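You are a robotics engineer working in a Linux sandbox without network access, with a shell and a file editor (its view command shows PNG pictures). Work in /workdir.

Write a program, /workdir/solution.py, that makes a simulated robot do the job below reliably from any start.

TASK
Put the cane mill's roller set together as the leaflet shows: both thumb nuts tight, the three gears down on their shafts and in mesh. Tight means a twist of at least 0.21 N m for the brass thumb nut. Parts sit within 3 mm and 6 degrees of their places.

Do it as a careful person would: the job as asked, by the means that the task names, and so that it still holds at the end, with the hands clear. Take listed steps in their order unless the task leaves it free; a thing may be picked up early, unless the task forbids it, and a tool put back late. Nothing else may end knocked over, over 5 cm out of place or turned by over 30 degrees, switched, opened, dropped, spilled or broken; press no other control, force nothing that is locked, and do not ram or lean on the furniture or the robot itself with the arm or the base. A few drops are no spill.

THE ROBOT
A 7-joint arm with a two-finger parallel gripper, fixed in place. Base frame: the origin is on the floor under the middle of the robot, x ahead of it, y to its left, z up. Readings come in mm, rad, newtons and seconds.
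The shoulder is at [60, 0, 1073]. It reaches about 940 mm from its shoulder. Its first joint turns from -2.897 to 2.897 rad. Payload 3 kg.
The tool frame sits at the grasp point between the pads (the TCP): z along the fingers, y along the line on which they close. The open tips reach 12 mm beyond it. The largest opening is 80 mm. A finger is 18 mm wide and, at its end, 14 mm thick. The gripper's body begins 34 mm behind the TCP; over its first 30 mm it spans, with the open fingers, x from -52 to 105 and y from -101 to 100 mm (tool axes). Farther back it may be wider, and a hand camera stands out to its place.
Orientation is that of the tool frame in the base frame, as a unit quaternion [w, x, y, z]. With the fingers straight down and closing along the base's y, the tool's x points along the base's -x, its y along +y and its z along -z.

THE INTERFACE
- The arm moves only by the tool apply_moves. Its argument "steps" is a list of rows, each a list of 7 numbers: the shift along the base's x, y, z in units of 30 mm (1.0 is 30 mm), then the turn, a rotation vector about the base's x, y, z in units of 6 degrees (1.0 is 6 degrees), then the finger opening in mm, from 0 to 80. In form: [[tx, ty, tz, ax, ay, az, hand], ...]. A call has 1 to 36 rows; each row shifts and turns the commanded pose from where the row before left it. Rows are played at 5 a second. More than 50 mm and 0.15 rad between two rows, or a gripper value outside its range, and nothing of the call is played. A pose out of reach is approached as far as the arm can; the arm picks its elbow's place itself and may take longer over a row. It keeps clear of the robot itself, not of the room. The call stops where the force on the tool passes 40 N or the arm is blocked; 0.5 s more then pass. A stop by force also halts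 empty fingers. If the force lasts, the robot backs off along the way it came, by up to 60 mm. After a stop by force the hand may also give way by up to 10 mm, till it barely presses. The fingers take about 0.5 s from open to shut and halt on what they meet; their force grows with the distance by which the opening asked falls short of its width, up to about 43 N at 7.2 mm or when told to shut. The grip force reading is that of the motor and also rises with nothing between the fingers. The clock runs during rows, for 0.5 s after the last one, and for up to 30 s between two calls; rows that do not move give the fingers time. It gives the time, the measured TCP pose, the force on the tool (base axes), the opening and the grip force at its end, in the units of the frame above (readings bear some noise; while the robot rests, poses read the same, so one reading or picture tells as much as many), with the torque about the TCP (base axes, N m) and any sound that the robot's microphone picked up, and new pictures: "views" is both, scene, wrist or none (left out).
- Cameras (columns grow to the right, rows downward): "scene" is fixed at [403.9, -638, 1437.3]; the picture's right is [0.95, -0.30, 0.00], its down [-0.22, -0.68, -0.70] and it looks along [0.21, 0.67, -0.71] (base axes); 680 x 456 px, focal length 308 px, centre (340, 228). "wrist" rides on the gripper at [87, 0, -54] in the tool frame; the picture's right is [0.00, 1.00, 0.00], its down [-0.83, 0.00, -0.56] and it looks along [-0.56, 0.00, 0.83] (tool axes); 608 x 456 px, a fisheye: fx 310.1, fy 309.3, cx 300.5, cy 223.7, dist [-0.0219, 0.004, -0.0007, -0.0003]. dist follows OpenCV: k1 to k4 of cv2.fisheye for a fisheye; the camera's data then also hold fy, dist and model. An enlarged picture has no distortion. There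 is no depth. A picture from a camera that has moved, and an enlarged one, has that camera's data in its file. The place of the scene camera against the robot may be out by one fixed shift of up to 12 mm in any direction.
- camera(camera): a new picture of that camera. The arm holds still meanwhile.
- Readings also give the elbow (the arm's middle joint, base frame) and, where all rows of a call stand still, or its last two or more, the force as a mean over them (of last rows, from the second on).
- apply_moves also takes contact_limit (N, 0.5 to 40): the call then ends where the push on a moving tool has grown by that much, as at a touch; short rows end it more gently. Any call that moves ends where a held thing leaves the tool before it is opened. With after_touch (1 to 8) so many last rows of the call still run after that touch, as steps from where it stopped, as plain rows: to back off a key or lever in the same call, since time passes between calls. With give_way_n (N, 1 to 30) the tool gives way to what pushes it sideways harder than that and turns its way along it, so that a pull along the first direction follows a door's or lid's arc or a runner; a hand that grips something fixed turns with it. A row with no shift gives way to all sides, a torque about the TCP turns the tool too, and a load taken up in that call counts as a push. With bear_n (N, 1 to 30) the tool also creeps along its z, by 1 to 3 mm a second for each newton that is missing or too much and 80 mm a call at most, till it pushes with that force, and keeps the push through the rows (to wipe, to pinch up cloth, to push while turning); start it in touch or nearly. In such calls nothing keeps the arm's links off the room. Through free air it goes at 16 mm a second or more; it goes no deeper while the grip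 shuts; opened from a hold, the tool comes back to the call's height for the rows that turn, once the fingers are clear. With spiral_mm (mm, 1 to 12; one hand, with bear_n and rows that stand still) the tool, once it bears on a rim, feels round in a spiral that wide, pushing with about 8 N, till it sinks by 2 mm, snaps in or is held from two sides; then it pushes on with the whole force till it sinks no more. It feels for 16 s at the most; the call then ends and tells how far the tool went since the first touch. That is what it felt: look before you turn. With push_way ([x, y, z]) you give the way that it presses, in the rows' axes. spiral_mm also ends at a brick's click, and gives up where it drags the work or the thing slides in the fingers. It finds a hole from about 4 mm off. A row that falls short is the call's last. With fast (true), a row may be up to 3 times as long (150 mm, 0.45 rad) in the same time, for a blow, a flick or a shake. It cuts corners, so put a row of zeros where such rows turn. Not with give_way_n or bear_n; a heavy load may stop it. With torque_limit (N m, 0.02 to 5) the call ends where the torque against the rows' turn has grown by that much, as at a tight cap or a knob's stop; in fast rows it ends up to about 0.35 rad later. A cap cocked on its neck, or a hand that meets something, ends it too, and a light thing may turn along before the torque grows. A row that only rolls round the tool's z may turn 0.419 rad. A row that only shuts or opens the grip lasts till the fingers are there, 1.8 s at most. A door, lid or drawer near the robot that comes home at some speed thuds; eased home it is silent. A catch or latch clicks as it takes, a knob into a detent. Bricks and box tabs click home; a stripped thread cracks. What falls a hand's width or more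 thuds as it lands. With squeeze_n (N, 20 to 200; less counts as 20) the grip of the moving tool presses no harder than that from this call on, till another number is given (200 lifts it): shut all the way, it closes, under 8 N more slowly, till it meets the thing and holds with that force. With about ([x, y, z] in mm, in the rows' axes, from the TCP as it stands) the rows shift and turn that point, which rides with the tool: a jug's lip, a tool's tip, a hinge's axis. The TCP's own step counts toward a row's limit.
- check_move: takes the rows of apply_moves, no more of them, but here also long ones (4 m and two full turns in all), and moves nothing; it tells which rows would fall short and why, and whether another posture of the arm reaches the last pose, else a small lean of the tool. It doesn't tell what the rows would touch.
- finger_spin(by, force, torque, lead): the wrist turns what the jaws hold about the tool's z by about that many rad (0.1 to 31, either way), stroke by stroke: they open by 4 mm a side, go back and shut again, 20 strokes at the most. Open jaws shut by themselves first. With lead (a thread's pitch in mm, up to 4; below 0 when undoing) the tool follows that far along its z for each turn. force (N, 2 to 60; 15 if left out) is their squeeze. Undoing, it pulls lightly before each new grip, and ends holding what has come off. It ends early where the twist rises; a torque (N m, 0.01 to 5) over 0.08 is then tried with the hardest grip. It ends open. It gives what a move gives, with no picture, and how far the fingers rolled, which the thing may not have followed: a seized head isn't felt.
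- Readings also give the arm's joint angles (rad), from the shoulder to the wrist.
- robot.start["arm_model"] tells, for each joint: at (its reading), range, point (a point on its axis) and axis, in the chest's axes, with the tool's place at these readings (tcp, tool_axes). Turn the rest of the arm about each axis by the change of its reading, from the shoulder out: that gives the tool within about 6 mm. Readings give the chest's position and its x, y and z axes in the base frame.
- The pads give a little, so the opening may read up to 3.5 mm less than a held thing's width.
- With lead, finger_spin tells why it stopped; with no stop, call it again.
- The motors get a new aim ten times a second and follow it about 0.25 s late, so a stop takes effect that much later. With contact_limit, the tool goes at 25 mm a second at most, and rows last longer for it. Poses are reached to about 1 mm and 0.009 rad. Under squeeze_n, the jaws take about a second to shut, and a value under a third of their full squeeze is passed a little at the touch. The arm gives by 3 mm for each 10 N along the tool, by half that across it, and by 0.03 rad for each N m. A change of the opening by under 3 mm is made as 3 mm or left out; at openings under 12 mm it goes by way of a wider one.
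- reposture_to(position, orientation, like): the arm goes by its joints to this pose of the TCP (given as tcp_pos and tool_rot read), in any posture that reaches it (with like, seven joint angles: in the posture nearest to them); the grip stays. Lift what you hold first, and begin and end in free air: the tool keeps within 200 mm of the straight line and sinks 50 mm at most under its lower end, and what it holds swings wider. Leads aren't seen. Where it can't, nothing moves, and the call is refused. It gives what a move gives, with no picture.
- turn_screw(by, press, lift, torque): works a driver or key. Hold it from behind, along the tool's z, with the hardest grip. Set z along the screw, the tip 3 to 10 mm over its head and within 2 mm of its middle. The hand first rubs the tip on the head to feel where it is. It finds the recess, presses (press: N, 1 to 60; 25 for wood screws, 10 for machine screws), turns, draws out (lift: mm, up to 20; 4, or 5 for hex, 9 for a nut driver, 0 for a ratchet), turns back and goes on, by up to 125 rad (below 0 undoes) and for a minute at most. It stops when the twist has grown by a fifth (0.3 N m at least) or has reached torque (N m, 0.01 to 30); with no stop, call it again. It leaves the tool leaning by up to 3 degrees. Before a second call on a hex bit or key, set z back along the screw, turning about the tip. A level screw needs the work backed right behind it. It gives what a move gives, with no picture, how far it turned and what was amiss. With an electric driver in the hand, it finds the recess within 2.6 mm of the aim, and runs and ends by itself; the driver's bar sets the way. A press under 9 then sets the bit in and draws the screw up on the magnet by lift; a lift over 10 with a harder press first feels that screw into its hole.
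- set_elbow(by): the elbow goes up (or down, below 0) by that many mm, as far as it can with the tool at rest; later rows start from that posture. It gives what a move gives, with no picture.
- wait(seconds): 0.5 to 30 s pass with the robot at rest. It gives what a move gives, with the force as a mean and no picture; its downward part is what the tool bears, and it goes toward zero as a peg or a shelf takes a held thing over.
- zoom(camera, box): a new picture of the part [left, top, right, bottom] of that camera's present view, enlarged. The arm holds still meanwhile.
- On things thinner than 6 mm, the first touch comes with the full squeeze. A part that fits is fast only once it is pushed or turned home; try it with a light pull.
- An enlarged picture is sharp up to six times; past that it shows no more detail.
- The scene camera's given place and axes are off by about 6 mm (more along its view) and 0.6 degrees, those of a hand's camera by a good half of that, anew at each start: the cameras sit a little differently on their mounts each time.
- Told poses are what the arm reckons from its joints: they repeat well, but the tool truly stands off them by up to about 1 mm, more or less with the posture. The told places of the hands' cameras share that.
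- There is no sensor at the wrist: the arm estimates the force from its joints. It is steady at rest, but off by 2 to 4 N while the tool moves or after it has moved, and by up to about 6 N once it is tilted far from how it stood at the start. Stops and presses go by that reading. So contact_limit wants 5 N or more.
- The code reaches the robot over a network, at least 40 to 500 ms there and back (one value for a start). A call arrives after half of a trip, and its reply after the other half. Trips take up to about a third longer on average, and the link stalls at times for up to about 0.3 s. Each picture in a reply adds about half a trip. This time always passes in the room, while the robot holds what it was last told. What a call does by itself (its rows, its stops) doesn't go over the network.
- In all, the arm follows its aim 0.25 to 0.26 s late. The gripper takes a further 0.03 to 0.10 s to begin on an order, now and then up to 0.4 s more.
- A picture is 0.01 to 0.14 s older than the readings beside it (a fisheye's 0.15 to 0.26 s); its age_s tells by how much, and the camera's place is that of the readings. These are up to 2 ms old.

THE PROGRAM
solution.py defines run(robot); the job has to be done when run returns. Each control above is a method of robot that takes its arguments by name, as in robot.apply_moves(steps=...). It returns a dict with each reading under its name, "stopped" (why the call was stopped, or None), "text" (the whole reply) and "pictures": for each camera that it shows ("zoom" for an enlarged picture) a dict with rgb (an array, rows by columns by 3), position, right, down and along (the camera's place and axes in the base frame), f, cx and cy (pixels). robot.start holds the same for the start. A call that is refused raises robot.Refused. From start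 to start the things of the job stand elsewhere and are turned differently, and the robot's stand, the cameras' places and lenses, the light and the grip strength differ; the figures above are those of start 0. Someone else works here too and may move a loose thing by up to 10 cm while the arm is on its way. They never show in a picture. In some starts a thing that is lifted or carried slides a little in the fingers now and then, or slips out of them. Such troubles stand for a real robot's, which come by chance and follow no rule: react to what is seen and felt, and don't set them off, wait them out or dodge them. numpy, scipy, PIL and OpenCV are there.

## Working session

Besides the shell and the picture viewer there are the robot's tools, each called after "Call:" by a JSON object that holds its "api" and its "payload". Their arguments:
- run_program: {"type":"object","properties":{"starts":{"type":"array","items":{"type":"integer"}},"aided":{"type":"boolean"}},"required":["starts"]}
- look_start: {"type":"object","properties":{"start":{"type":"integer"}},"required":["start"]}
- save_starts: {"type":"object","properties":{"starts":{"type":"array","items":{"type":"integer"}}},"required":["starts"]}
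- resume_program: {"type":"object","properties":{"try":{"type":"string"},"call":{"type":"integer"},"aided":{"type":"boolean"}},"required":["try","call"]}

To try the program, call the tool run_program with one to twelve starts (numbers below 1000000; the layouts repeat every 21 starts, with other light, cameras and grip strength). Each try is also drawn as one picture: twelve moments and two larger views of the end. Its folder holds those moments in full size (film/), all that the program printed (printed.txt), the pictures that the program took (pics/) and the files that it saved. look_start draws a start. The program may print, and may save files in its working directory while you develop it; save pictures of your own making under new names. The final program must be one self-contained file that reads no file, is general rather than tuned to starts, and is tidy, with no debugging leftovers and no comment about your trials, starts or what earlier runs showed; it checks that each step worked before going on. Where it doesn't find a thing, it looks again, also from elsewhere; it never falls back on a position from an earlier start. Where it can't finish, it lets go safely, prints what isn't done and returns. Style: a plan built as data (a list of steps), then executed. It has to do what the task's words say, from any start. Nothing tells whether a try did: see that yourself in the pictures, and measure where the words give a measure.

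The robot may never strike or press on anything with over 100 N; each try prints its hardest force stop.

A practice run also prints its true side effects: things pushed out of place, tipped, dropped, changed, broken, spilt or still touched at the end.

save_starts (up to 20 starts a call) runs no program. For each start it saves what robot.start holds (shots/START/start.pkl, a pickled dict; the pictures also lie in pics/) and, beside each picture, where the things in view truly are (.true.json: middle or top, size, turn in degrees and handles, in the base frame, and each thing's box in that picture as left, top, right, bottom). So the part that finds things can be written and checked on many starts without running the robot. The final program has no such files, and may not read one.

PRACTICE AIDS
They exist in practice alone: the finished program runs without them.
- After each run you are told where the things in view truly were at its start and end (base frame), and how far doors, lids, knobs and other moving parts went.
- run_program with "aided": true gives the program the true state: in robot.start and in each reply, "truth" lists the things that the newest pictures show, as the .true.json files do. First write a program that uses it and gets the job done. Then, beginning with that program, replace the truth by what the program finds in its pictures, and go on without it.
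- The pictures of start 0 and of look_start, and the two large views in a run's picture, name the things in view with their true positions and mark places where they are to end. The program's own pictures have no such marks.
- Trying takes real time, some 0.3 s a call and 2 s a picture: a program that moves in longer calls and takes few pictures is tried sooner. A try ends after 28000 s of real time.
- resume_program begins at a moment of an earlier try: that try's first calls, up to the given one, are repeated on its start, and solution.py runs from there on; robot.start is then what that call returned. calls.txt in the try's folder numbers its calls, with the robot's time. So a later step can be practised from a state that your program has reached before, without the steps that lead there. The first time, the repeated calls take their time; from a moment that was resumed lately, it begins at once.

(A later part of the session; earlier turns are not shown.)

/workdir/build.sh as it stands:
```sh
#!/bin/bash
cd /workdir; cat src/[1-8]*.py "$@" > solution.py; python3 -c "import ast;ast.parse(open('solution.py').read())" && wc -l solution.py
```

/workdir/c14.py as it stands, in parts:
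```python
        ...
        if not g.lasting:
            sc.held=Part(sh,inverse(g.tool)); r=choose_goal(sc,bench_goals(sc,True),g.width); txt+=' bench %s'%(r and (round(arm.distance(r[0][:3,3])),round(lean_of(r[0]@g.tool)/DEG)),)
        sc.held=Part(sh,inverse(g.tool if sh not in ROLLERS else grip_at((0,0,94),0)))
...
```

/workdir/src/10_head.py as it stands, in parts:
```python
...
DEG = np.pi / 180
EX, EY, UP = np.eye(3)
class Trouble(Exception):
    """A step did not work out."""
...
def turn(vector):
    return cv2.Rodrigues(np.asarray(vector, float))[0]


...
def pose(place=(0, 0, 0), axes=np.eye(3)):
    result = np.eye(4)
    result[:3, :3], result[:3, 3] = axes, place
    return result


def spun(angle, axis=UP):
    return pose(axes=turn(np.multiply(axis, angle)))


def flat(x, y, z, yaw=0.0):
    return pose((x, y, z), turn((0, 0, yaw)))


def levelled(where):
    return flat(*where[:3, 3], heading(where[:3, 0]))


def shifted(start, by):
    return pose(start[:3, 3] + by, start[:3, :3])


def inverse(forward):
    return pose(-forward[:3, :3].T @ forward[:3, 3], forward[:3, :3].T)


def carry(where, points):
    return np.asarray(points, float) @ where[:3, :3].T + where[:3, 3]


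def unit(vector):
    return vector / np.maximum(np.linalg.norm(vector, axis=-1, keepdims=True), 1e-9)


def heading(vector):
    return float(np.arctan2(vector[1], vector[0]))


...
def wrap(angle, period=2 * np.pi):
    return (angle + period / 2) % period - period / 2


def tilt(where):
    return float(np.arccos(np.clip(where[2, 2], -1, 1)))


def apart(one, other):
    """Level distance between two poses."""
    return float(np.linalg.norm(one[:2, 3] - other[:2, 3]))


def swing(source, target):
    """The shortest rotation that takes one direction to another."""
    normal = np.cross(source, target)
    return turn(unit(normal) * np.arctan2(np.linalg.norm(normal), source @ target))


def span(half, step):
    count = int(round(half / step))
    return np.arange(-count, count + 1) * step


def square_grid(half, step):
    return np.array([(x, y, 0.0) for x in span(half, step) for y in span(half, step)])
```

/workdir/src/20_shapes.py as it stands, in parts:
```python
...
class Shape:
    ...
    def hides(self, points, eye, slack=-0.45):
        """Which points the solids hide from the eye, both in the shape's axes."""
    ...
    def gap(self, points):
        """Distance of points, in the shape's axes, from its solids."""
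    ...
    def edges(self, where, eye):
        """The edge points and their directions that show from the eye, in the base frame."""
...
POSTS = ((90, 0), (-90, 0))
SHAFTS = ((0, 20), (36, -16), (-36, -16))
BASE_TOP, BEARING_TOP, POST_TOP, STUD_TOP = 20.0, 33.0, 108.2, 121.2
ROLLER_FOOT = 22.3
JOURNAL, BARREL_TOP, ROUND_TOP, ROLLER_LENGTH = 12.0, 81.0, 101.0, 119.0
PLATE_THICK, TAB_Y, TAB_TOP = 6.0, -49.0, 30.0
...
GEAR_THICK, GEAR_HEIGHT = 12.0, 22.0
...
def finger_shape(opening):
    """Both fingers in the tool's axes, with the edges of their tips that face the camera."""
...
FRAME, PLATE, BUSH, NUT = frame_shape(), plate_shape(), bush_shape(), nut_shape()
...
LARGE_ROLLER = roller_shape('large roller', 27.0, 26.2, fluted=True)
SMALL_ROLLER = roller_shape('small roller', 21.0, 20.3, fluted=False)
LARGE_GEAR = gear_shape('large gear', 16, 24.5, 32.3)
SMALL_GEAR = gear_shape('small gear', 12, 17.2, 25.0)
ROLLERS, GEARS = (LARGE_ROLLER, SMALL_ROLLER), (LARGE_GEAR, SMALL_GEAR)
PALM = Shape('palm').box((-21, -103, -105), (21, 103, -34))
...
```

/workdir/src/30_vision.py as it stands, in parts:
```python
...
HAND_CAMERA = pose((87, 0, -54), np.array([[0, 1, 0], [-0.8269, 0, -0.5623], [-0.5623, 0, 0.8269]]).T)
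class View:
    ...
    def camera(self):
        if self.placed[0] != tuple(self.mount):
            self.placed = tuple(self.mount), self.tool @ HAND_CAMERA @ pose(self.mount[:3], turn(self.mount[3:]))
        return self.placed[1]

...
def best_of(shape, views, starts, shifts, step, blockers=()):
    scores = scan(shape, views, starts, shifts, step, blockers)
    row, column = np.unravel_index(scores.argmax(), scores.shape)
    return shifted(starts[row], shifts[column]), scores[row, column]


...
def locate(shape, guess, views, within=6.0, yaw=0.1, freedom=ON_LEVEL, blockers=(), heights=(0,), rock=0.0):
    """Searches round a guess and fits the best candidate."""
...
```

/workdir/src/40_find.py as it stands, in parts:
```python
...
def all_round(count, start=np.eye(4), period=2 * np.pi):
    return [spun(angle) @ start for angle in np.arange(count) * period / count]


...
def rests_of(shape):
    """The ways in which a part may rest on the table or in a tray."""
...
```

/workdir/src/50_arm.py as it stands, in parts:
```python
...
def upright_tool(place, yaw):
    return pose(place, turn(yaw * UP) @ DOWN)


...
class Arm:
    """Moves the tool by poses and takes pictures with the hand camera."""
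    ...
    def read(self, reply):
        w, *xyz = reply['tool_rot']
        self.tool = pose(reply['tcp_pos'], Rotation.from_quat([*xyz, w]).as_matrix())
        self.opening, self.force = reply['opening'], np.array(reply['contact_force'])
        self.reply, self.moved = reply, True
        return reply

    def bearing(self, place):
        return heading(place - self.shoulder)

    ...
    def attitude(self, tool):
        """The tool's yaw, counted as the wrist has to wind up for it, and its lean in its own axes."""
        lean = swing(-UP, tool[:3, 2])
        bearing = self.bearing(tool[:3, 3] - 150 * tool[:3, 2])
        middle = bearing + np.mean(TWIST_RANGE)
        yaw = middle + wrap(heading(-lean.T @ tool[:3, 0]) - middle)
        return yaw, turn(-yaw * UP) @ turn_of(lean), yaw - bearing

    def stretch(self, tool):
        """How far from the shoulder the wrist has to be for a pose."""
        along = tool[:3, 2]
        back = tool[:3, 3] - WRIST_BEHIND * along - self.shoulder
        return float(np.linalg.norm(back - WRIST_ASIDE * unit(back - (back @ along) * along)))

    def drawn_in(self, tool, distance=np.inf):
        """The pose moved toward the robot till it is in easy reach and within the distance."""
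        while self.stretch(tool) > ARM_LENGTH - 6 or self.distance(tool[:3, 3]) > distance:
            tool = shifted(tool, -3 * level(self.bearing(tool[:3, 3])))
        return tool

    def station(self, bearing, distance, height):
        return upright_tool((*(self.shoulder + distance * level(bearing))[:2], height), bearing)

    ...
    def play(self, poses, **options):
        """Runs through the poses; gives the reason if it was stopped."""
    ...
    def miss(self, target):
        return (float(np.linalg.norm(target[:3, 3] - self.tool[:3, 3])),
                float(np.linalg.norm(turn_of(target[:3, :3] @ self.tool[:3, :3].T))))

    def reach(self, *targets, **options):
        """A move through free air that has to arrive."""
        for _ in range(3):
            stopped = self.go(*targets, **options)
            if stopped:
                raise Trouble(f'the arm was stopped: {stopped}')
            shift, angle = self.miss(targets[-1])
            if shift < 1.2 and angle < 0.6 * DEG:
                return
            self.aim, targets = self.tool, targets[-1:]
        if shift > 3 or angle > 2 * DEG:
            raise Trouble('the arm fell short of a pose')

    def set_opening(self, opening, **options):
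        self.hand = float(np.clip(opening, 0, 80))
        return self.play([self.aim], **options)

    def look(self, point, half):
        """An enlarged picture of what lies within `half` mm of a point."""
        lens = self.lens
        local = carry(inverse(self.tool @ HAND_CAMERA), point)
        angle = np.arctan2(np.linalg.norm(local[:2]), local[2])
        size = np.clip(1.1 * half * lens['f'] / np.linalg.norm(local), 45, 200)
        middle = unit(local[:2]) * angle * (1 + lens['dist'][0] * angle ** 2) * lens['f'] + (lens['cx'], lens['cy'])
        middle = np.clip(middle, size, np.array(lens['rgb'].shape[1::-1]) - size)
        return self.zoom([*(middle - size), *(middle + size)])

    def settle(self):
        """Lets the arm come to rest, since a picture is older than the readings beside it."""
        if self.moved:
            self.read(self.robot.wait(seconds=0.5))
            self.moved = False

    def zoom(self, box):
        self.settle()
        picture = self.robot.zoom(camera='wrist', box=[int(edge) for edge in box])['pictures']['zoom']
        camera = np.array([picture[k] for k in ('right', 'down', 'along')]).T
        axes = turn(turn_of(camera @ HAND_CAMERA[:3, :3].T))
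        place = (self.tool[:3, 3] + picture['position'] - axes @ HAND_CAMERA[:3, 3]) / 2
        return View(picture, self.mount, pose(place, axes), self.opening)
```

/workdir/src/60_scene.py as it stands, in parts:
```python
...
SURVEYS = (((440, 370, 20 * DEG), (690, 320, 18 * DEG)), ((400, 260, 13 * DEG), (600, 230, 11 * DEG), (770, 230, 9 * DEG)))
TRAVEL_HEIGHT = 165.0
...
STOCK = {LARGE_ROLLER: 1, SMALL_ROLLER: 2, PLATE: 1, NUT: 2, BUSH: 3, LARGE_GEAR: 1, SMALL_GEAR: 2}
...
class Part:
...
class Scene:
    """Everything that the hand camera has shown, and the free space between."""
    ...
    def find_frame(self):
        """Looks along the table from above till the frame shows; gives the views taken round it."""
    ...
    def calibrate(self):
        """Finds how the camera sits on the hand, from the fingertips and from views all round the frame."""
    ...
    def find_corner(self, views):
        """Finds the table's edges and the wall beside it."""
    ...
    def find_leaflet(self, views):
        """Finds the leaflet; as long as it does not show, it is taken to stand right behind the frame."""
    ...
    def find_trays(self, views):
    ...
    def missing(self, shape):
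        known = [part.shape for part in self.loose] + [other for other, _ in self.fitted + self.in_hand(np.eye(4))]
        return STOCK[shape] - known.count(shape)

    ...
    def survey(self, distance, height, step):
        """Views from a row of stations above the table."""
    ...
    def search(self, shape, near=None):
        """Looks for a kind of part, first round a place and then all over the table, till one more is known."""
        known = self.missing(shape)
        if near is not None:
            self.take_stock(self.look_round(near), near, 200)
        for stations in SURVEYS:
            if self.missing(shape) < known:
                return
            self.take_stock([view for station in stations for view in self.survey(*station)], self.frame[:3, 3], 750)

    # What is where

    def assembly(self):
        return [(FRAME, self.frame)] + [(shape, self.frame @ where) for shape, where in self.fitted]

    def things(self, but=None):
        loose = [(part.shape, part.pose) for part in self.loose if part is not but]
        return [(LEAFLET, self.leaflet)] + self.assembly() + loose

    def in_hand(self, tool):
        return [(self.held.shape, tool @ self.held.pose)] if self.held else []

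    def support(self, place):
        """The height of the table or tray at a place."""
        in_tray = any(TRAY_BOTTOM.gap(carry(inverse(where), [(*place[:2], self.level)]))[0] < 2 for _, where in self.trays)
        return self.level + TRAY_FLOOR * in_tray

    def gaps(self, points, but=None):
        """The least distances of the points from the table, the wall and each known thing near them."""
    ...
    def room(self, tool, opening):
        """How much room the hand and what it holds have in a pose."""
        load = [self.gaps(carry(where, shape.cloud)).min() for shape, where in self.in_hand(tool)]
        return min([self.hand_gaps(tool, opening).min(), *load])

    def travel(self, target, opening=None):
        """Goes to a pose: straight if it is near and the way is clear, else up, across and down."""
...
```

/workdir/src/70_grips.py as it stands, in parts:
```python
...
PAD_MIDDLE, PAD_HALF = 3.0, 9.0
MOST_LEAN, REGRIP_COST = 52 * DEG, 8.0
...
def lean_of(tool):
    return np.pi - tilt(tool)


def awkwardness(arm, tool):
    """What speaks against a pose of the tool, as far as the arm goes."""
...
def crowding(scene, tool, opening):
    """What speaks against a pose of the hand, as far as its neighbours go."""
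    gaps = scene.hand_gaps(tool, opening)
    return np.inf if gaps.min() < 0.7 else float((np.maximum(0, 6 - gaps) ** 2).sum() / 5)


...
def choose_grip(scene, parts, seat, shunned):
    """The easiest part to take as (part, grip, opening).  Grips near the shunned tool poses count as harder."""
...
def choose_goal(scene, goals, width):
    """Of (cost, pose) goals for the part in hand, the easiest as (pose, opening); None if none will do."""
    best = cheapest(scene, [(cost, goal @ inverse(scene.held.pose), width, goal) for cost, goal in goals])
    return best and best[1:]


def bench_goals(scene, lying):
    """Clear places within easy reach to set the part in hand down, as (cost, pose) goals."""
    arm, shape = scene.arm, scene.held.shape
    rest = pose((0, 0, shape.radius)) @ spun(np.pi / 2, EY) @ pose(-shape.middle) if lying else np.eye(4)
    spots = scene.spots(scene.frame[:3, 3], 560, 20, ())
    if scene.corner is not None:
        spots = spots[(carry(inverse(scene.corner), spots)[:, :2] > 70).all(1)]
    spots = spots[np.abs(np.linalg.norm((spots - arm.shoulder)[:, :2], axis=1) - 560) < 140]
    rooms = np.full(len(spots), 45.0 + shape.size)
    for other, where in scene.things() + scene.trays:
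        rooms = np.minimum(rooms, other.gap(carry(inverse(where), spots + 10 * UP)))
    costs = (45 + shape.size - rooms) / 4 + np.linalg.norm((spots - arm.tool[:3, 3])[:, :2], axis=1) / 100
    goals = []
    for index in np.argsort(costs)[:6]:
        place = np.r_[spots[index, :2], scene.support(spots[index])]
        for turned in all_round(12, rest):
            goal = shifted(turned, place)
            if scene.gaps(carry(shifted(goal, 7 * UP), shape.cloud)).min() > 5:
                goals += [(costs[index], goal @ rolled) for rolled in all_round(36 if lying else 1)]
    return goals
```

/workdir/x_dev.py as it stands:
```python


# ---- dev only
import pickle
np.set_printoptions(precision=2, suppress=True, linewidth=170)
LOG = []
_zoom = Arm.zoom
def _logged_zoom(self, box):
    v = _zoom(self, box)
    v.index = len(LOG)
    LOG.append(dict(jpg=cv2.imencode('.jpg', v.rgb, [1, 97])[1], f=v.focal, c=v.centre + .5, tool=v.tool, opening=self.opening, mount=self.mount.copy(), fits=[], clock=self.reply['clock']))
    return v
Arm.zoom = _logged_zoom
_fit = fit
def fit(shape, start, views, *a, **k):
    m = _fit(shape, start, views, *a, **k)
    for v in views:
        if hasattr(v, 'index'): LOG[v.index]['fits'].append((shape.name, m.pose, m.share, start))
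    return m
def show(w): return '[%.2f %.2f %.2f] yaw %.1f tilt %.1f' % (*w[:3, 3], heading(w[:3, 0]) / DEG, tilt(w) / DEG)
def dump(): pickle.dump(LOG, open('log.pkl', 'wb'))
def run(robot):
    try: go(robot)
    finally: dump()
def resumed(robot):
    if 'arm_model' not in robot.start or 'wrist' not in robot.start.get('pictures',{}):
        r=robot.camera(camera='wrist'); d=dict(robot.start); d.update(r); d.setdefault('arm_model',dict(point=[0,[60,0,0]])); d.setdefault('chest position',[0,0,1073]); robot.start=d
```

```bash
cd /workdir && python3 - <<'E'
p='src/70_grips.py'; s=open(p).read()
old=s[s.index('def bench_goals'):]
new='''def clear_spots(scene, size):
    """The best spots within easy reach for a thing of that size, as (cost, place)."""
    arm, spots = scene.arm, scene.spots(scene.frame[:3, 3], 560, 20, ())
    if scene.corner is not None:
        spots = spots[(carry(inverse(scene.corner), spots)[:, :2] > 70).all(1)]
    spots = spots[np.abs(np.linalg.norm((spots - arm.shoulder)[:, :2], axis=1) - 560) < 140]
    rooms = np.full(len(spots), 45.0 + size)
    for shape, where in scene.things() + scene.trays:
        rooms = np.minimum(rooms, shape.gap(carry(inverse(where), spots + 10 * UP)))
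    costs = (45 + size - rooms) / 4 + np.linalg.norm((spots - arm.tool[:3, 3])[:, :2], axis=1) / 100
    return [(costs[index], np.r_[spots[index, :2], scene.support(spots[index])]) for index in np.argsort(costs)[:6]]


def bench_goals(scene, lying):
    """Ways to set the part in hand down, as (cost, pose) goals."""
    held, rests = scene.held, [(0, np.eye(4))]
    if lying:
        upward = heading(-held.pose[2, :3])
        rests = [(abs(slope) / (3 * DEG), spun(np.pi / 2 + slope, EY) @ spun(np.pi - upward) @ pose(-held.shape.middle))
                 for slope in span(20 * DEG, 5 * DEG)]
    goals = []
    for (cost, place), (extra, rest) in itertools.product(clear_spots(scene, held.shape.size), rests):
        for turned in all_round(12, rest):
            goal = shifted(turned, place - carry(rest, held.shape.cloud)[:, 2].min() * UP)
            if scene.gaps(carry(shifted(goal, 7 * UP), held.shape.cloud)).min() > 5:
                goals.append((cost + extra, goal))
    return goals
'''
s=s.replace(old,new); open(p,'w').write(s)
E
cat > src/75_hand.py <<'E'


# ---------------------------------------------------------------- taking, holding and letting go

IN_HAND = (3, 0.3, 2, 0.01, 0.1, 0.05)
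HOVER, CLOSE_UP = 55.0, 24.0
SOFT_GRIP, FULL_GRIP = 20, 200


def backed(tool, by):
    return tool @ pose((0, 0, -by))


def followed(tool, shape, before, after):
    """The tool's pose moved along with a part; the turn of a round part about its own axis is left out."""
    if shape is not PLATE:
        after = pose(after[:3, 3], swing(before[:3, 2], after[:3, 2]) @ before[:3, :3])
    return after @ inverse(before) @ tool


def centred(shape, hold):
    """A part's pose in the tool's axes once the pads have squared it up between them."""
    line = hold @ pose((0, TAB_Y, 0)) if shape is PLATE else hold
    point = line[:3, 3] + line[:3, 2] * ((PAD_MIDDLE * UP - line[:3, 3]) @ line[:3, 2])
    if shape is PLATE:
        squared = swing(hold[:3, 1], EY * np.sign(hold[1, 1]))
    else:
        squared = swing(hold[:3, 2], unit(hold[:3, 2] * (1, 0, 1)))
    return pose(point * (1, 0, 1), squared) @ pose(-point) @ hold


class Hand:
    """Takes parts, keeps track of how they sit in the fingers, and lets them go."""

    def __init__(self, scene):
        self.scene, self.arm = scene, scene.arm
        self.grip, self.shunned = None, []

    def sight(self, part, views, within):
        """Measures a loose part again with one more view; searches for it if it is no longer there."""
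        scene, shape = self.scene, part.shape
        views.append(self.arm.look(part.middle, shape.size + within + 6))
        rest, blockers = rests_of(shape)[part.lying and shape in ROLLERS], scene.things(but=part)
        match = locate(shape, part.pose, views, within, 0.15 if shape is PLATE else np.pi, rest.freedom, blockers,
                       rock=rest.rock / 2)
        if merit(shape, match, views, blockers) < 0.42:
            scene.loose.remove(part)
            scene.search(shape, part.middle)
            raise Trouble(f'the {shape.name} was not where it had been')
        part.pose = match.pose

    def approach(self, shape, seat):
        """Brings the open fingers just short of a part of that kind; gives the part and the pose to take it in."""
        scene, arm = self.scene, self.arm
        if not any(part.shape is shape for part in scene.loose):
            scene.search(shape)
        parts = [part for part in scene.loose if part.shape is shape]
        if not parts:
            raise Trouble(f'no {shape.name} was found')
        for _ in range(3):
            part, self.grip, opening = choose_grip(scene, parts, seat, self.shunned)
            parts, planned, views = [part], part.pose, []
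            scene.travel(backed(planned @ self.grip.tool, HOVER), opening)
            self.sight(part, views, 14)
            tool = followed(planned @ self.grip.tool, shape, planned, part.pose)
            if awkwardness(arm, tool) + crowding(scene, tool, opening) < np.inf:
                break
        arm.reach(backed(tool, CLOSE_UP))
        self.sight(part, views, 4)
        return part, followed(planned @ self.grip.tool, shape, planned, part.pose)

    def take(self, shape, seat):
        scene, arm = self.scene, self.arm
        part, tool = self.approach(shape, seat)
        opening = arm.hand
        arm.go(tool, stride=8, contact_limit=10)
        if arm.miss(tool)[0] < 3.5:
            arm.set_opening(0, squeeze_n=FULL_GRIP)
        if not self.gripping():
            self.shunned.append(tool)
            arm.set_opening(opening)
            arm.reach(backed(tool, HOVER))
            raise Trouble(f'the fingers did not get round the {shape.name}')
        scene.loose.remove(part)
        scene.held = Part(shape, centred(shape, inverse(arm.tool) @ part.pose))
        if part.lying and self.grip.lasting:
            self.raise_roller()
        else:
            arm.reach(shifted(arm.aim, 30 * UP), stride=10)
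            self.measure()

    def gripping(self):
        return self.arm.hand == 0 and abs(self.arm.opening - self.grip.width + 1) < 4.2

    def measure(self, sway=10 * DEG):
        """Finds how the part sits in the fingers now; gives how far its foot has moved there."""
        arm, held = self.arm, self.scene.held
        view = arm.look(carry(arm.tool, held.middle if sway < 1 else (0, 0, 30)), held.shape.size + 10 + 20 * sway)
        if not self.gripping():
            raise Trouble(f'the {held.shape.name} left the fingers')
        pads, axes = pose(PAD_MIDDLE * UP), view.tool[:3, :3]
        starts = [view.tool @ pads @ spun(angle, EY) @ inverse(pads) @ held.pose for angle in span(sway, 2.5 * DEG)]
        guess, _ = best_of(held.shape, [view], starts, square_grid(9, 1.5)[:, [0, 2, 1]] @ axes.T, 1.5)
        matches = [fit(held.shape, start, [view], IN_HAND, 2.5, axes=axes) for start in (view.tool @ held.pose, guess)]
        worths = [merit(held.shape, match, [view], ()) for match in matches]
        if max(worths) < 0.4:
            if sway < 1:
                return self.measure(100 * DEG)
            raise Trouble(f'the {held.shape.name} could not be made out in the fingers')
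        before, held.pose = held.pose, inverse(view.tool) @ matches[int(worths[1] > worths[0] + 0.04)].pose
        return float(np.linalg.norm((held.pose - before)[:3, 3]))

    def raise_roller(self):
        """Lets a roller that was lying swing down in a soft grip till it hangs in line with the fingers."""
        scene, arm = self.scene, self.arm
        arm.set_opening(0, squeeze_n=SOFT_GRIP)
        arm.reach(arm.drawn_in(shifted(arm.aim, 120 * UP)), stride=8)
        self.measure(100 * DEG)
        place = (*arm.aim[:2, 3], scene.level + TRAVEL_HEIGHT + 105)
        yaw = arm.bearing(place) + np.clip(arm.attitude(arm.aim)[2], -70 * DEG, 110 * DEG)
        start, pitch = arm.drawn_in(upright_tool(place, yaw), 620), 0.0
        scene.travel(start)
        for _ in range(5):
            arm.wait(1.0)
            self.measure(40 * DEG)
            foot = -scene.held.pose[:3, 2]
            slant = np.arctan2(foot[0], foot[2])
            if abs(slant) < 7 * DEG or abs(pitch) == MOST_LEAN:
                break
            pitch = np.clip(pitch + slant, -MOST_LEAN, MOST_LEAN)
            arm.reach(start @ spun(pitch, EY))
        arm.set_opening(0, squeeze_n=FULL_GRIP)
        arm.reach(start)
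        self.measure()

    def tool_for(self, goal, height=0.0):
        return shifted(goal @ inverse(self.scene.held.pose), height * UP)

    def lower(self, goal, height, limit=8.0, stride=4.0):
        """Lowers the part to a height over its goal or till it bears; gives the height that it has reached."""
        arm, hold = self.arm, self.scene.held.pose
        target = pose(goal[:3, 3] + height * UP - arm.tool[:3, :3] @ hold[:3, 3], arm.aim[:3, :3])
        arm.go(target, stride=stride, contact_limit=limit)
        return self.height_over(goal)

    def height_over(self, goal):
        if not self.gripping():
            raise Trouble(f'the {self.scene.held.shape.name} left the fingers')
        return (self.arm.tool @ self.scene.held.pose - goal)[2, 3]

    def let_go(self, opening):
        arm = self.arm
        arm.set_opening(opening)
        self.scene.held = None
        arm.reach(backed(arm.aim, HOVER), stride=15)

    def set_down(self):
        """Puts the part on a clear spot, where it can be taken in a better grip."""
        scene, shape = self.scene, self.scene.held.shape
        choice = choose_goal(scene, bench_goals(scene, not self.grip.lasting), self.grip.width)
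        if choice is None:
            raise Trouble(f'there is no place to set the {shape.name} down')
        goal, opening = choice
        scene.travel(self.tool_for(goal, 30))
        self.measure()
        self.arm.reach(self.tool_for(goal, 12))
        self.lower(goal, -5, 6.0)
        scene.loose.append(Part(shape, self.arm.tool @ scene.held.pose))
        self.let_go(opening)

    def recover(self):
        """After any trouble: gets clear of the work, and looks for a part that has left the fingers."""
        scene, arm = self.scene, self.arm
        arm.wait(1.0)
        arm.aim, place = arm.tool, arm.tool[:3, 3]
        lost = scene.held if not self.gripping() else None
        if lost:
            scene.held = None
            arm.set_opening(self.grip.width + 8)
        arm.go(arm.drawn_in(shifted(arm.aim, 45 * UP)), stride=10, contact_limit=20)
        if lost:
            scene.search(lost.shape, place)
E
cat > src/80_fitter.py <<'E'


# ---------------------------------------------------------------- fitting the parts

SEATED = 3.5
NUT_PITCH, NUT_TWIST = 1.25, 0.32
ATTEMPTS = 7


class Fitter:
    """Carries out the steps of the plan."""

    def __init__(self, robot):
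        self.arm = Arm(robot)
        self.scene = Scene(self.arm)
        self.hand = Hand(self.scene)

    def carry_out(self, step):
        for _ in range(ATTEMPTS):
            try:
                return step.action(self, step)
            except Trouble as trouble:
                print(f'{step.name}: {trouble}')
                self.hand.recover()
        raise Trouble(f'{step.name} did not work out')

    def leave(self):
        """Sets down what is still in the fingers and takes the hand clear."""
        scene, arm = self.scene, self.arm
        if scene.held:
            self.hand.set_down()
        if scene.frame is not None:
            scene.travel(arm.station(arm.bearing(scene.frame[:3, 3]), 450, scene.level + 330), opening=80)

    # Finding the places

    def fitted_on(self, step, shapes):
        """The index of the fitted part of those kinds that is nearest to the step's seat."""
        fitted = self.scene.fitted
        return min((k for k in range(len(fitted)) if fitted[k][0] in shapes), key=lambda k: apart(fitted[k][1], step.seat))

    def remeasure(self, index, middle, half):
        """Measures a fitted part again from a view of the spot at that height on it; gives its pose."""
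        scene = self.scene
        shape, where = scene.fitted[index]
        view = self.arm.look(carry(scene.frame @ where, middle * UP), half)
        blockers = scene.assembly()[:index + 1] + scene.assembly()[index + 2:] + scene.in_hand(view.tool)
        match = locate(shape, scene.frame @ levelled(where), [view], 6, np.pi, blockers=blockers)
        if match.share > 0.55 and match.count > 20:
            scene.fitted[index] = shape, inverse(scene.frame) @ match.pose
        return scene.frame @ scene.fitted[index][1]

    def goals(self, step):
        """The poses in which a part would do on its seat."""
        seat = self.scene.frame @ step.seat
        if step.shape in GEARS:
            square = self.scene.frame @ self.scene.fitted[self.fitted_on(step, ROLLERS)][1]
            seat = flat(*square[:2, 3], seat[2, 3], heading(square[:3, 0]))
        return [(0, seat @ turned) for turned in all_round(1 if step.shape is PLATE else 4 if step.shape in GEARS else 36)]

    def goal_for(self, step):
        """The goal and the opening to let go with; None if the part has to be taken in another grip."""
        hold = self.scene.held.pose
        askew = step.shape is NUT and (lean_of(hold) > 4 * DEG or np.linalg.norm(hold[:2, 3]) > 2)
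        if self.hand.grip.lasting and not askew:
            return choose_goal(self.scene, self.goals(step), self.hand.grip.width)
        return None

    def fetch(self, step):
        """Takes a part and brings it within sight of its seat; gives its goal and the opening to let go with."""
        scene, hand = self.scene, self.hand
        for _ in range(4):
            if not scene.held:
                hand.take(step.shape, scene.frame @ step.seat)
            choice = self.goal_for(step)
            if choice:
                mark = carry(scene.frame, (*step.seat[:2, 3], ROLLER_FOOT + ROLLER_LENGTH))
                scene.follow_frame(hand.tool_for(choice[0]), mark if step.shape in (BUSH, *GEARS) else None)
                if step.shape in (BUSH, *GEARS):
                    self.remeasure(self.fitted_on(step, ROLLERS), ROLLER_LENGTH - 7, 18)
                if step.shape is SMALL_GEAR:
                    self.remeasure(self.fitted_on(step, [LARGE_GEAR]), GEAR_THICK, 42)
                hand.measure()
                choice = self.goal_for(step)
            if choice:
                return choice
            hand.set_down()
        raise Trouble(f'no grip on the {step.shape.name} reaches its seat')

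    # Feeling the way in

    def line_up(self, goal, height):
        """Brings the part to a height over its goal, and makes sure that it has not slid on the way."""
        scene, hand = self.scene, self.hand
        scene.travel(hand.tool_for(goal, height))
        for _ in range(2):
            if hand.measure() < 0.4:
                break
            self.arm.reach(hand.tool_for(goal, height))

    def feel_in(self, goal, depth, force):
        """Lowers the part to a height over its goal; where it catches, it feels round for the way in."""
        arm, hand = self.arm, self.hand
        height = hand.lower(goal, depth - SEATED)
        for width in (2, 2, 3, 4):
            if height < depth + SEATED:
                return
            arm.play([arm.aim] * 2, bear_n=force, spiral_mm=width, push_way=[0, 0, -1])
            height = hand.height_over(goal)
            if height > depth + SEATED:
                arm.go(shifted(arm.aim, 1.5 * UP))
                height = hand.lower(goal, depth - SEATED)
        if height > depth + SEATED:
            raise Trouble(f'the {self.scene.held.shape.name} caught {height:.0f} mm over its seat')

    def seen_on_seat(self, step, goal):
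        """Looks at a part that was let go on its seat; gives its pose."""
        scene, shape = self.scene, step.shape
        view = self.arm.look(carry(goal, shape.middle), shape.size + 12)
        blockers, starts = scene.things(), [goal @ pose(axes=turn(way)) for way in square_grid(3 * DEG, 1.5 * DEG)]
        guess, _ = best_of(shape, [view], starts, np.outer(np.arange(-2, 36), UP), 1.5, blockers)
        match = fit(shape, guess, [view], (0.4, 0.4, 3, 0.03, 0.03, 0.1), 2.5, blockers)
        if merit(shape, match, [view], blockers) < 0.42 or apart(match.pose, goal) > 4:
            scene.search(shape, goal[:3, 3])
            raise Trouble(f'the {shape.name} does not show on its seat')
        return match.pose

    def record(self, step, goal, where):
        scene = self.scene
        if (where - goal)[2, 3] > SEATED:
            scene.loose.append(Part(step.shape, where))
            raise Trouble(f'the {step.shape.name} is not down on its seat')
        scene.fitted.append((step.shape, inverse(scene.frame) @ flat(*goal[:3, 3], heading(where[:3, 0]))))

    def finish(self, step, goal, opening):
        self.hand.let_go(opening)
        self.record(step, goal, self.seen_on_seat(step, goal))

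    # The actions

    def take_stock(self, step):
        scene = self.scene
        views = scene.find_frame()
        scene.find_corner(views)
        scene.find_leaflet(views)
        scene.calibrate()
        scene.find_corner(views)
        views += scene.survey(*SURVEYS[0][1])
        scene.find_leaflet(views)
        scene.take_stock(views, scene.frame[:3, 3], 680)
        scene.find_trays(views)

    def stand_roller(self, step):
        goal, opening = self.fetch(step)
        self.line_up(goal, ROLLER_LENGTH + 15)
        if self.hand.lower(goal, 20, stride=10) > 24:
            raise Trouble('the roller met something on its way down')
        self.hand.measure()
        self.hand.lower(goal, 15)
        self.feel_in(goal, 0, 10)
        self.finish(step, goal, opening)

    def lay_plate(self, step):
        goal, opening = self.fetch(step)
        self.line_up(goal, 45)
        self.feel_in(goal, 0, 10)
        self.finish(step, goal, opening)

    def press_bush(self, step):
        goal, opening = self.fetch(step)
        shaft = self.scene.frame @ self.scene.fitted[self.fitted_on(step, ROLLERS)][1]
        over_shaft = pose((*shaft[:2, 3], goal[2, 3]), goal[:3, :3])
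        self.line_up(over_shaft, 42)
        self.feel_in(over_shaft, 24, 8)
        self.feel_in(goal, 0, 20)
        self.hand.lower(goal, -9, limit=27)
        self.finish(step, goal, opening)

    def mesh_gear(self, step):
        scene, hand = self.scene, self.hand
        goal, opening = self.fetch(step)
        self.line_up(goal, 28)
        if step.shape is SMALL_GEAR:
            self.feel_in(goal, 12.5, 8)
            driver = scene.fitted[self.fitted_on(step, [LARGE_GEAR])][1]
            yaw = heading(scene.frame[:3, 0]) - heading(driver[:3, 0]) * LARGE_GEAR.teeth / SMALL_GEAR.teeth
            goal = goal @ spun(wrap(yaw - heading(goal[:3, 0]), 2 * np.pi / SMALL_GEAR.teeth))
            self.arm.go(hand.tool_for(goal, 13.5))
        self.feel_in(goal, 0, 10)
        self.finish(step, goal, opening)

    def screw_nut(self, step):
        arm, hand = self.arm, self.hand
        goal, opening = self.fetch(step)
        self.line_up(goal, 16)
        if not 1 < hand.lower(goal, -2, limit=6, stride=3) < 9:
            raise Trouble('the nut did not meet its stud')
        for _ in range(8):
            stopped = arm.spin(by=31, torque=NUT_TWIST, lead=NUT_PITCH)
            hand.let_go(opening)
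            where = self.seen_on_seat(step, goal)
            if stopped and (where - goal)[2, 3] < 2:
                return self.record(step, goal, where)
            tool = upright_tool(flat(*goal[:2, 3], where[2, 3] + 16)[:3, 3], arm.attitude(arm.aim)[0])
            arm.reach(backed(tool, CLOSE_UP))
            arm.go(tool, stride=8, contact_limit=10)
        raise Trouble('the nut does not come tight')


# ---------------------------------------------------------------- the plan

Step = namedtuple('Step', 'name action shape seat', defaults=(None, None))
GEAR_FOOT = ROLLER_FOOT + ROUND_TOP

PLAN = [
    Step('find the frame and the parts', Fitter.take_stock),
    Step('large roller', Fitter.stand_roller, LARGE_ROLLER, flat(*SHAFTS[0], ROLLER_FOOT)),
    Step('first small roller', Fitter.stand_roller, SMALL_ROLLER, flat(*SHAFTS[1], ROLLER_FOOT)),
    Step('second small roller', Fitter.stand_roller, SMALL_ROLLER, flat(*SHAFTS[2], ROLLER_FOOT)),
    Step('bearing plate', Fitter.lay_plate, PLATE, flat(0, 0, POST_TOP)),
    Step('first thumb nut', Fitter.screw_nut, NUT, flat(*POSTS[0], POST_TOP + PLATE_THICK)),
    Step('second thumb nut', Fitter.screw_nut, NUT, flat(*POSTS[1], POST_TOP + PLATE_THICK)),
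    Step('bush of the large roller', Fitter.press_bush, BUSH, flat(*SHAFTS[0], POST_TOP)),
    Step('bush of the first small roller', Fitter.press_bush, BUSH, flat(*SHAFTS[1], POST_TOP)),
    Step('bush of the second small roller', Fitter.press_bush, BUSH, flat(*SHAFTS[2], POST_TOP)),
    Step('large gear', Fitter.mesh_gear, LARGE_GEAR, flat(*SHAFTS[0], GEAR_FOOT)),
    Step('first small gear', Fitter.mesh_gear, SMALL_GEAR, flat(*SHAFTS[1], GEAR_FOOT)),
    Step('second small gear', Fitter.mesh_gear, SMALL_GEAR, flat(*SHAFTS[2], GEAR_FOOT)),
]


def run(robot):
    fitter, left = Fitter(robot), list(PLAN)
    try:
        while left:
            fitter.carry_out(left[0])
            left.pop(0)
    except (Trouble, robot.Refused) as trouble:
        print(f'Stopped: {trouble}')
    try:
        fitter.leave()
    except (Trouble, robot.Refused) as trouble:
        print(f'The hand could not be taken clear: {trouble}')
    print('Not done: ' + ', '.join(step.name for step in left) if left else 'The roller set is assembled.')
E
python3 - <<'E'
p='/workdir/src/50_arm.py'; s=open(p).read()
s=s.replace("""            if shift < 1.2 and angle < 0.6 * DEG:
                return
""","""            if shift < 1.2 and angle < 0.6 * DEG:
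                self.aim = shifted(self.aim, 0.3 * (self.tool - self.aim)[:3, 3])
                return
""")
s=s.replace("""    def look(self, point, half):""","""    def spin(self, **options):
        \"\"\"Turns what the fingers hold, stroke by stroke; gives the reason if that ended early.\"\"\"
        stopped = self.read(self.robot.finger_spin(**options))['stopped']
        self.aim, self.hand = self.tool, self.opening
        return stopped

    def wait(self, seconds):
        self.read(self.robot.wait(seconds=seconds))
        self.moved = False

    def look(self, point, half):""")
old=s[s.index("    def settle(self):"):s.index("        picture = self.robot.zoom")]
s=s.replace(old,'''    def zoom(self, box):
        """A picture is older than the readings beside it, so the arm first comes to rest."""
        if self.moved:
            self.wait(0.5)
''')
open(p,'w').write(s)
p='/workdir/src/60_scene.py'; s=open(p).read()
s=s.replace("""    # What is where
""","""    def landmark(self):
        \"\"\"The index in the assembly of the part that shows best where the frame stands.\"\"\"
        return max(k for k, (shape, _) in enumerate(self.assembly()) if shape in (FRAME, PLATE))

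    def outlook(self, tool, mark):
        \"\"\"How well the frame, and a marked spot over it, would show from a pose.\"\"\"
        camera, (shape, where) = tool @ HAND_CAMERA, self.assembly()[self.landmark()]
        eye, shares = camera[:3, 3], []
        in_the_way = self.in_hand(tool) + [(PALM, tool), (finger_shape(30.0), tool)]
        for points in [shape.edges(where, eye)[0]] + ([] if mark is None else [mark + square_grid(12, 6)]):
            shown = unit(points - eye) @ camera[:3, 2] > np.cos(33 * DEG)
            for other, there in in_the_way:
                shown &= ~other.hides(carry(inverse(there), points), carry(inverse(there), eye), 8.0)
            shares.append(shown.mean())
        return np.prod(np.square(shares)) / np.linalg.norm(where[:3, 3] - eye)

    def follow_frame(self, tool, mark=None):
        \"\"\"Measures again where the frame stands, from a good outlook near a pose of the tool.\"\"\"
        arm = self.arm
        low = min(carry(where, shape.cloud)[:, 2].min() for shape, where in self.in_hand(tool) or [(PALM, tool)])
        lifts = self.level + TRAVEL_HEIGHT - low + np.array([0, 35, 70])
        poses = [arm.drawn_in(shifted(tool, aside + lift * UP)) for aside in square_grid(105, 35) for lift in lifts]
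        poses.sort(key=lambda where: -self.outlook(where, mark) / (1 + apart(where, tool) / 300))
        self.travel(next((where for where in poses if self.room(where, 30) > 15), poses[0]))
        index = self.landmark()
        shape, where = self.assembly()[index]
        views = [arm.look(carry(where, shape.middle), 125)]
        for within, yaw in ((8, 0.04), (40, 0.2), (130, 0.6)):
            others = self.assembly()[:index] + self.assembly()[index + 1:] if within < 10 else []
            match = locate(shape, where, views, within, yaw, blockers=others + self.in_hand(arm.tool))
            if match.share > 0.55 and match.count > 40:
                self.frame = levelled(match.pose @ inverse(where) @ self.frame)
                return
        raise Trouble('the frame is not where it stood')

    # What is where
""")
open(p,'w').write(s)
E
cat > x_log.py <<'E'
# ---- dev logging
import time, traceback
_LINES = []
def say(*a):
    _LINES.append(' '.join(str(x) for x in a))
def dump():
    pickle.dump(LOG, open('log.pkl', 'wb')); open('log.txt', 'w').write('\n'.join(_LINES) + '\n')
def _wrap(cls, name, after=None):
    f = getattr(cls, name)
    def g(self, *a, **k):
        arm = self if isinstance(self, Arm) else self.arm
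        try: r = f(self, *a, **k)
        except Trouble as e:
            say('t%d v%d' % (arm.reply['clock'], len(LOG)), name, 'TROUBLE', e); raise
        txt = after(self, r, *a, **k) if after else ''
        if txt is not None: say('t%d v%d' % (arm.reply['clock'], len(LOG) - 1), name, txt)
        return r
    setattr(cls, name, g)
def _st(arm): return '%s F%s op%.1f g%.0f %s' % (arm.tool[:3, 3], arm.force, arm.opening, arm.reply['finger_force'], arm.reply.get('sound') or '')
def _play(self, r, poses, **k):
    if r or k or self.reply.get('sound'): return '%s %s %s' % (k, _st(self), (r or '')[:90] if 'changed by as much' not in (r or '') else 'TOUCH')
_wrap(Arm, 'play', _play)
_wrap(Arm, 'spin', lambda s, r, **k: '%s rolled %s strokes %s %s' % (_st(s), s.reply.get('fingers rolled'), s.reply.get('strokes'), r))
_merit = merit
_M = []
def merit(shape, match, views, blockers):
    r = _merit(shape, match, views, blockers); _M.append('%.2f' % r); return r
def _ms(n):
    r = ','.join(_M[-n:]); del _M[:]; return 'm' + r
_wrap(Hand, 'sight', lambda s, r, p, v, w: '%s %s %s' % (p.shape.name, show(p.pose), _ms(1)))
_wrap(Hand, 'approach', lambda s, r, *a: 'lean%.0f tw%.0f d%.0f lasting %s op%.0f' % (lean_of(r[1]) / DEG, s.arm.attitude(r[1])[2] / DEG, s.arm.stretch(r[1]), s.grip.lasting, s.arm.hand))
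_wrap(Hand, 'measure', lambda s, r, *a: '%s slant %.1f moved %.2f %s' % (s.scene.held.pose[:3, 3], np.arctan2(-s.scene.held.pose[0, 2], -s.scene.held.pose[2, 2]) / DEG, r, _ms(2)))
_wrap(Hand, 'lower', lambda s, r, g, h, *a, **k: 'to %.1f: %s' % (h, (s.arm.tool @ s.scene.held.pose - g)[:3, 3]))
_wrap(Hand, 'set_down'); _wrap(Hand, 'recover')
_wrap(Scene, 'follow_frame', lambda s, r, *a: '%s sh%.2f' % (show(s.frame), LOG[-1]['fits'][-1][2]))
_wrap(Scene, 'search', lambda s, r, sh, *a: '%s missing %d %s' % (sh.name, s.missing(sh), [show(p.pose) for p in s.loose if p.shape is sh]))
_wrap(Fitter, 'remeasure', lambda s, r, i, *a: '%s sh%.2f' % (show(s.scene.fitted[i][1]), LOG[-1]['fits'][-1][2]))
_wrap(Fitter, 'seen_on_seat', lambda s, r, st, g: '%s tilt %.1f %s' % ((r - g)[:3, 3], tilt(r) / DEG, _ms(1)))
def _state(f):
    sc = f.scene
    return dict(mount=f.arm.mount.copy(), level=sc.level, frame=sc.frame, leaflet=sc.leaflet, corner=sc.corner, wall=sc.wall, shoulder=f.arm.shoulder, trays=[(a.name, b) for a, b in sc.trays], loose=[(p.shape.name, p.pose) for p in sc.loose], fitted=[(a.name, b) for a, b in sc.fitted])
_STATES = []
_CALLS = [0]
def _done(s, r, step):
    _STATES.append((step.name, _CALLS[0], _state(s))); pickle.dump(_STATES, open('states.pkl', 'wb'))
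    return '===== %s done; call %d cpu %.0f' % (step.name, _CALLS[0], time.process_time()) + (' missing %s' % {k.name: s.scene.missing(k) for k in STOCK if s.scene.missing(k)} if step.shape is None else '')
_wrap(Fitter, 'carry_out', _done)
def go(robot):
    for n in 'apply_moves zoom wait finger_spin camera reposture_to check_move set_elbow'.split():
        def counted(f):
            def g(*a, **k):
                _CALLS[0] += 1; return f(*a, **k)
            return g
        setattr(robot, n, counted(getattr(robot, n)))
    try: _run(robot)
    except Exception:
        say(traceback.format_exc()); raise
E
sed -i 's/^def run(robot):\n    try: go/XX/' x_dev.py; sed -i 's/^LOG = \[\]/LOG = []\n_run = run/' x_dev.py; ./build.sh x_dev.py x_log.py; export OMP_NUM_THREADS=1 OPENBLAS_NUM_THREADS=1; sed -i 's/sc.held=Part(sh,inverse(g.tool)); r=/sc.held=Part(sh,centred(sh,inverse(g.tool))); r=/' c14.py; python3 c14.py 0 3 4 15 17
```

```text
1814 solution.py
0 sr L lean31 tw33 d718 sp14 r4.3 h24 g5 bench (604, 30) (15s)
3 lr L lean2 tw73 d397 sp14 r5.0 | sr L lean22 tw51 d705 sp14 r3.2 h36 g0 bench (465, 23) (13s)
4 sr  lean34 tw10 d708 sp14 r4.0 | sr L lean14 tw44 d713 sp14 r5.2 h49 g0 bench (505, 14) | bp  NOGOAL bench True | tn  lean0 tw-39 d616 sp7 r3.0 (16s)
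15 lr L lean2 tw83 d459 sp14 r5.0 | sr L lean14 tw-44 d668 sp14 r5.0 | sr L lean19 tw42 d714 sp14 r4.2 h24 g0 bench (450, 21) (13s)
17 sr  lean24 tw15 d704 sp14 r4.0 | sr L lean15 tw56 d704 sp14 r5.2 h49 g0 bench (484, 14) | bp  lean16 tw-21 d709 sp14 r2.0 | tn  >sp14 d715 r4.0 (10s)
```

Call:
{"api": "run_program", "payload": {"starts": [12,1]}}

```text
start 12: the program ran to its end; ended at 1293 s after 469 calls; force stops 0; side effects: none; picture: runs/020_start12/film.png
truly, at the start (base frame, mm): cane mill frame middle [468.0, 458.0, 800.0], turned -112.0 degrees; large mill roller middle [391.0, 277.0, 799.0], turned 126.0 degrees; brass bush middle [593.0, 248.0, 751.0], turned -176.0 degrees; large gear middle [575.0, 150.0, 755.0], turned -45.0 degrees; small mill roller middle [203.0, 708.0, 803.0], turned 111.0 degrees; brass bush middle [644.0, 183.0, 751.0], turned -60.0 degrees; small gear middle [513.0, 213.0, 755.0], turned -28.0 degrees; small mill roller middle [295.0, 758.0, 803.0], turned -138.0 degrees; brass bush middle [745.0, 164.0, 751.0], turned 169.0 degrees; small gear middle [637.0, 88.0, 755.0], turned -11.0 degrees; bearing plate middle [702.0, 338.0, 771.0], turned -61.0 degrees; brass thumb nut middle [279.0, 613.0, 753.0], turned 35.0 degrees; brass thumb nut middle [118.0, 773.0, 749.0], turned 152.0 degrees; gear tray middle [647.0, 223.0, 748.0], turned -45.0 degrees
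truly, at the end (base frame, mm): cane mill frame middle [467.0, 458.0, 800.0], turned -112.0 degrees; large mill roller middle [485.0, 451.0, 822.0], turned 139.0 degrees; large gear middle [485.0, 452.0, 875.0], turned -39.0 degrees; small mill roller middle [438.0, 432.0, 822.0], turned 88.0 degrees; small gear middle [465.0, 499.0, 875.0], turned 32.0 degrees; small mill roller middle [465.0, 499.0, 822.0], turned -153.0 degrees; brass bush middle [465.0, 499.0, 856.0], turned -84.0 degrees; small gear middle [438.0, 432.0, 875.0], turned 3.0 degrees; bearing plate middle [464.0, 460.0, 863.0], turned -113.0 degrees; brass thumb nut middle [500.0, 542.0, 863.0], turned -15.0 degrees; brass thumb nut middle [432.0, 375.0, 863.0], turned 83.0 degrees
The roller set is assembled.

start 1: the program ran to its end; ended at 1370 s after 747 calls; force stops 0; side effects: none; picture: runs/020_start1/film.png
truly, at the start (base frame, mm): cane mill frame middle [664.0, -57.0, 800.0], turned -27.0 degrees; large mill roller middle [701.0, 64.0, 767.0], turned -159.0 degrees; brass bush middle [636.0, -266.0, 751.0], turned 2.0 degrees; large gear middle [567.0, -354.0, 755.0], turned -88.0 degrees; small mill roller middle [699.0, 389.0, 803.0], turned 89.0 degrees; brass bush middle [639.0, -351.0, 751.0], turned 2.0 degrees; small gear middle [564.0, -266.0, 755.0], turned -71.0 degrees; small mill roller middle [717.0, 150.0, 803.0], turned -173.0 degrees; brass bush middle [642.0, -436.0, 751.0], turned 2.0 degrees; small gear middle [570.0, -442.0, 755.0], turned -54.0 degrees; bearing plate middle [747.0, -442.0, 770.0], turned -141.0 degrees; brass thumb nut middle [589.0, 360.0, 753.0], turned -174.0 degrees; brass thumb nut middle [696.0, 263.0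, 753.0], turned -131.0 degrees
truly, at the end (base frame, mm): cane mill frame middle [664.0, -57.0, 800.0], turned -27.0 degrees; large mill roller middle [672.0, -40.0, 822.0], turned 25.0 degrees; brass bush middle [545.0, -138.0, 777.0], turned 25.0 degrees; large gear middle [567.0, -354.0, 755.0], turned -88.0 degrees; small mill roller middle [688.0, -88.0, 822.0], turned 7.0 degrees; brass bush middle [672.0, -40.0, 856.0], turned 53.0 degrees; small gear middle [564.0, -266.0, 755.0], turned -71.0 degrees; small mill roller middle [623.0, -57.0, 822.0], turned 162.0 degrees; brass bush middle [538.0, -140.0, 755.0], turned -65.0 degrees; small gear middle [570.0, -442.0, 755.0], turned -54.0 degrees; bearing plate middle [661.0, -60.0, 863.0], turned -27.0 degrees; brass thumb nut middle [583.0, -18.0, 863.0], turned 108.0 degrees; brass thumb nut middle [743.0, -99.0, 863.0], turned -179.0 degrees
bush of the first small roller: no grip on the bush reaches its seat
bush of the first small roller: the fingers did not get round the bush
bush of the first small roller: the bush was not where it had been
bush of the first small roller: the bush caught 7 mm over its seat
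bush of the first small roller: the bush was not where it had been
bush of the first small roller: the bush was not where it had been
bush of the first small roller: the bush was not where it had been
Stopped: bush of the first small roller did not work out
Not done: bush of the first small roller, bush of the second small roller, large gear, first small gear, second small gear
```

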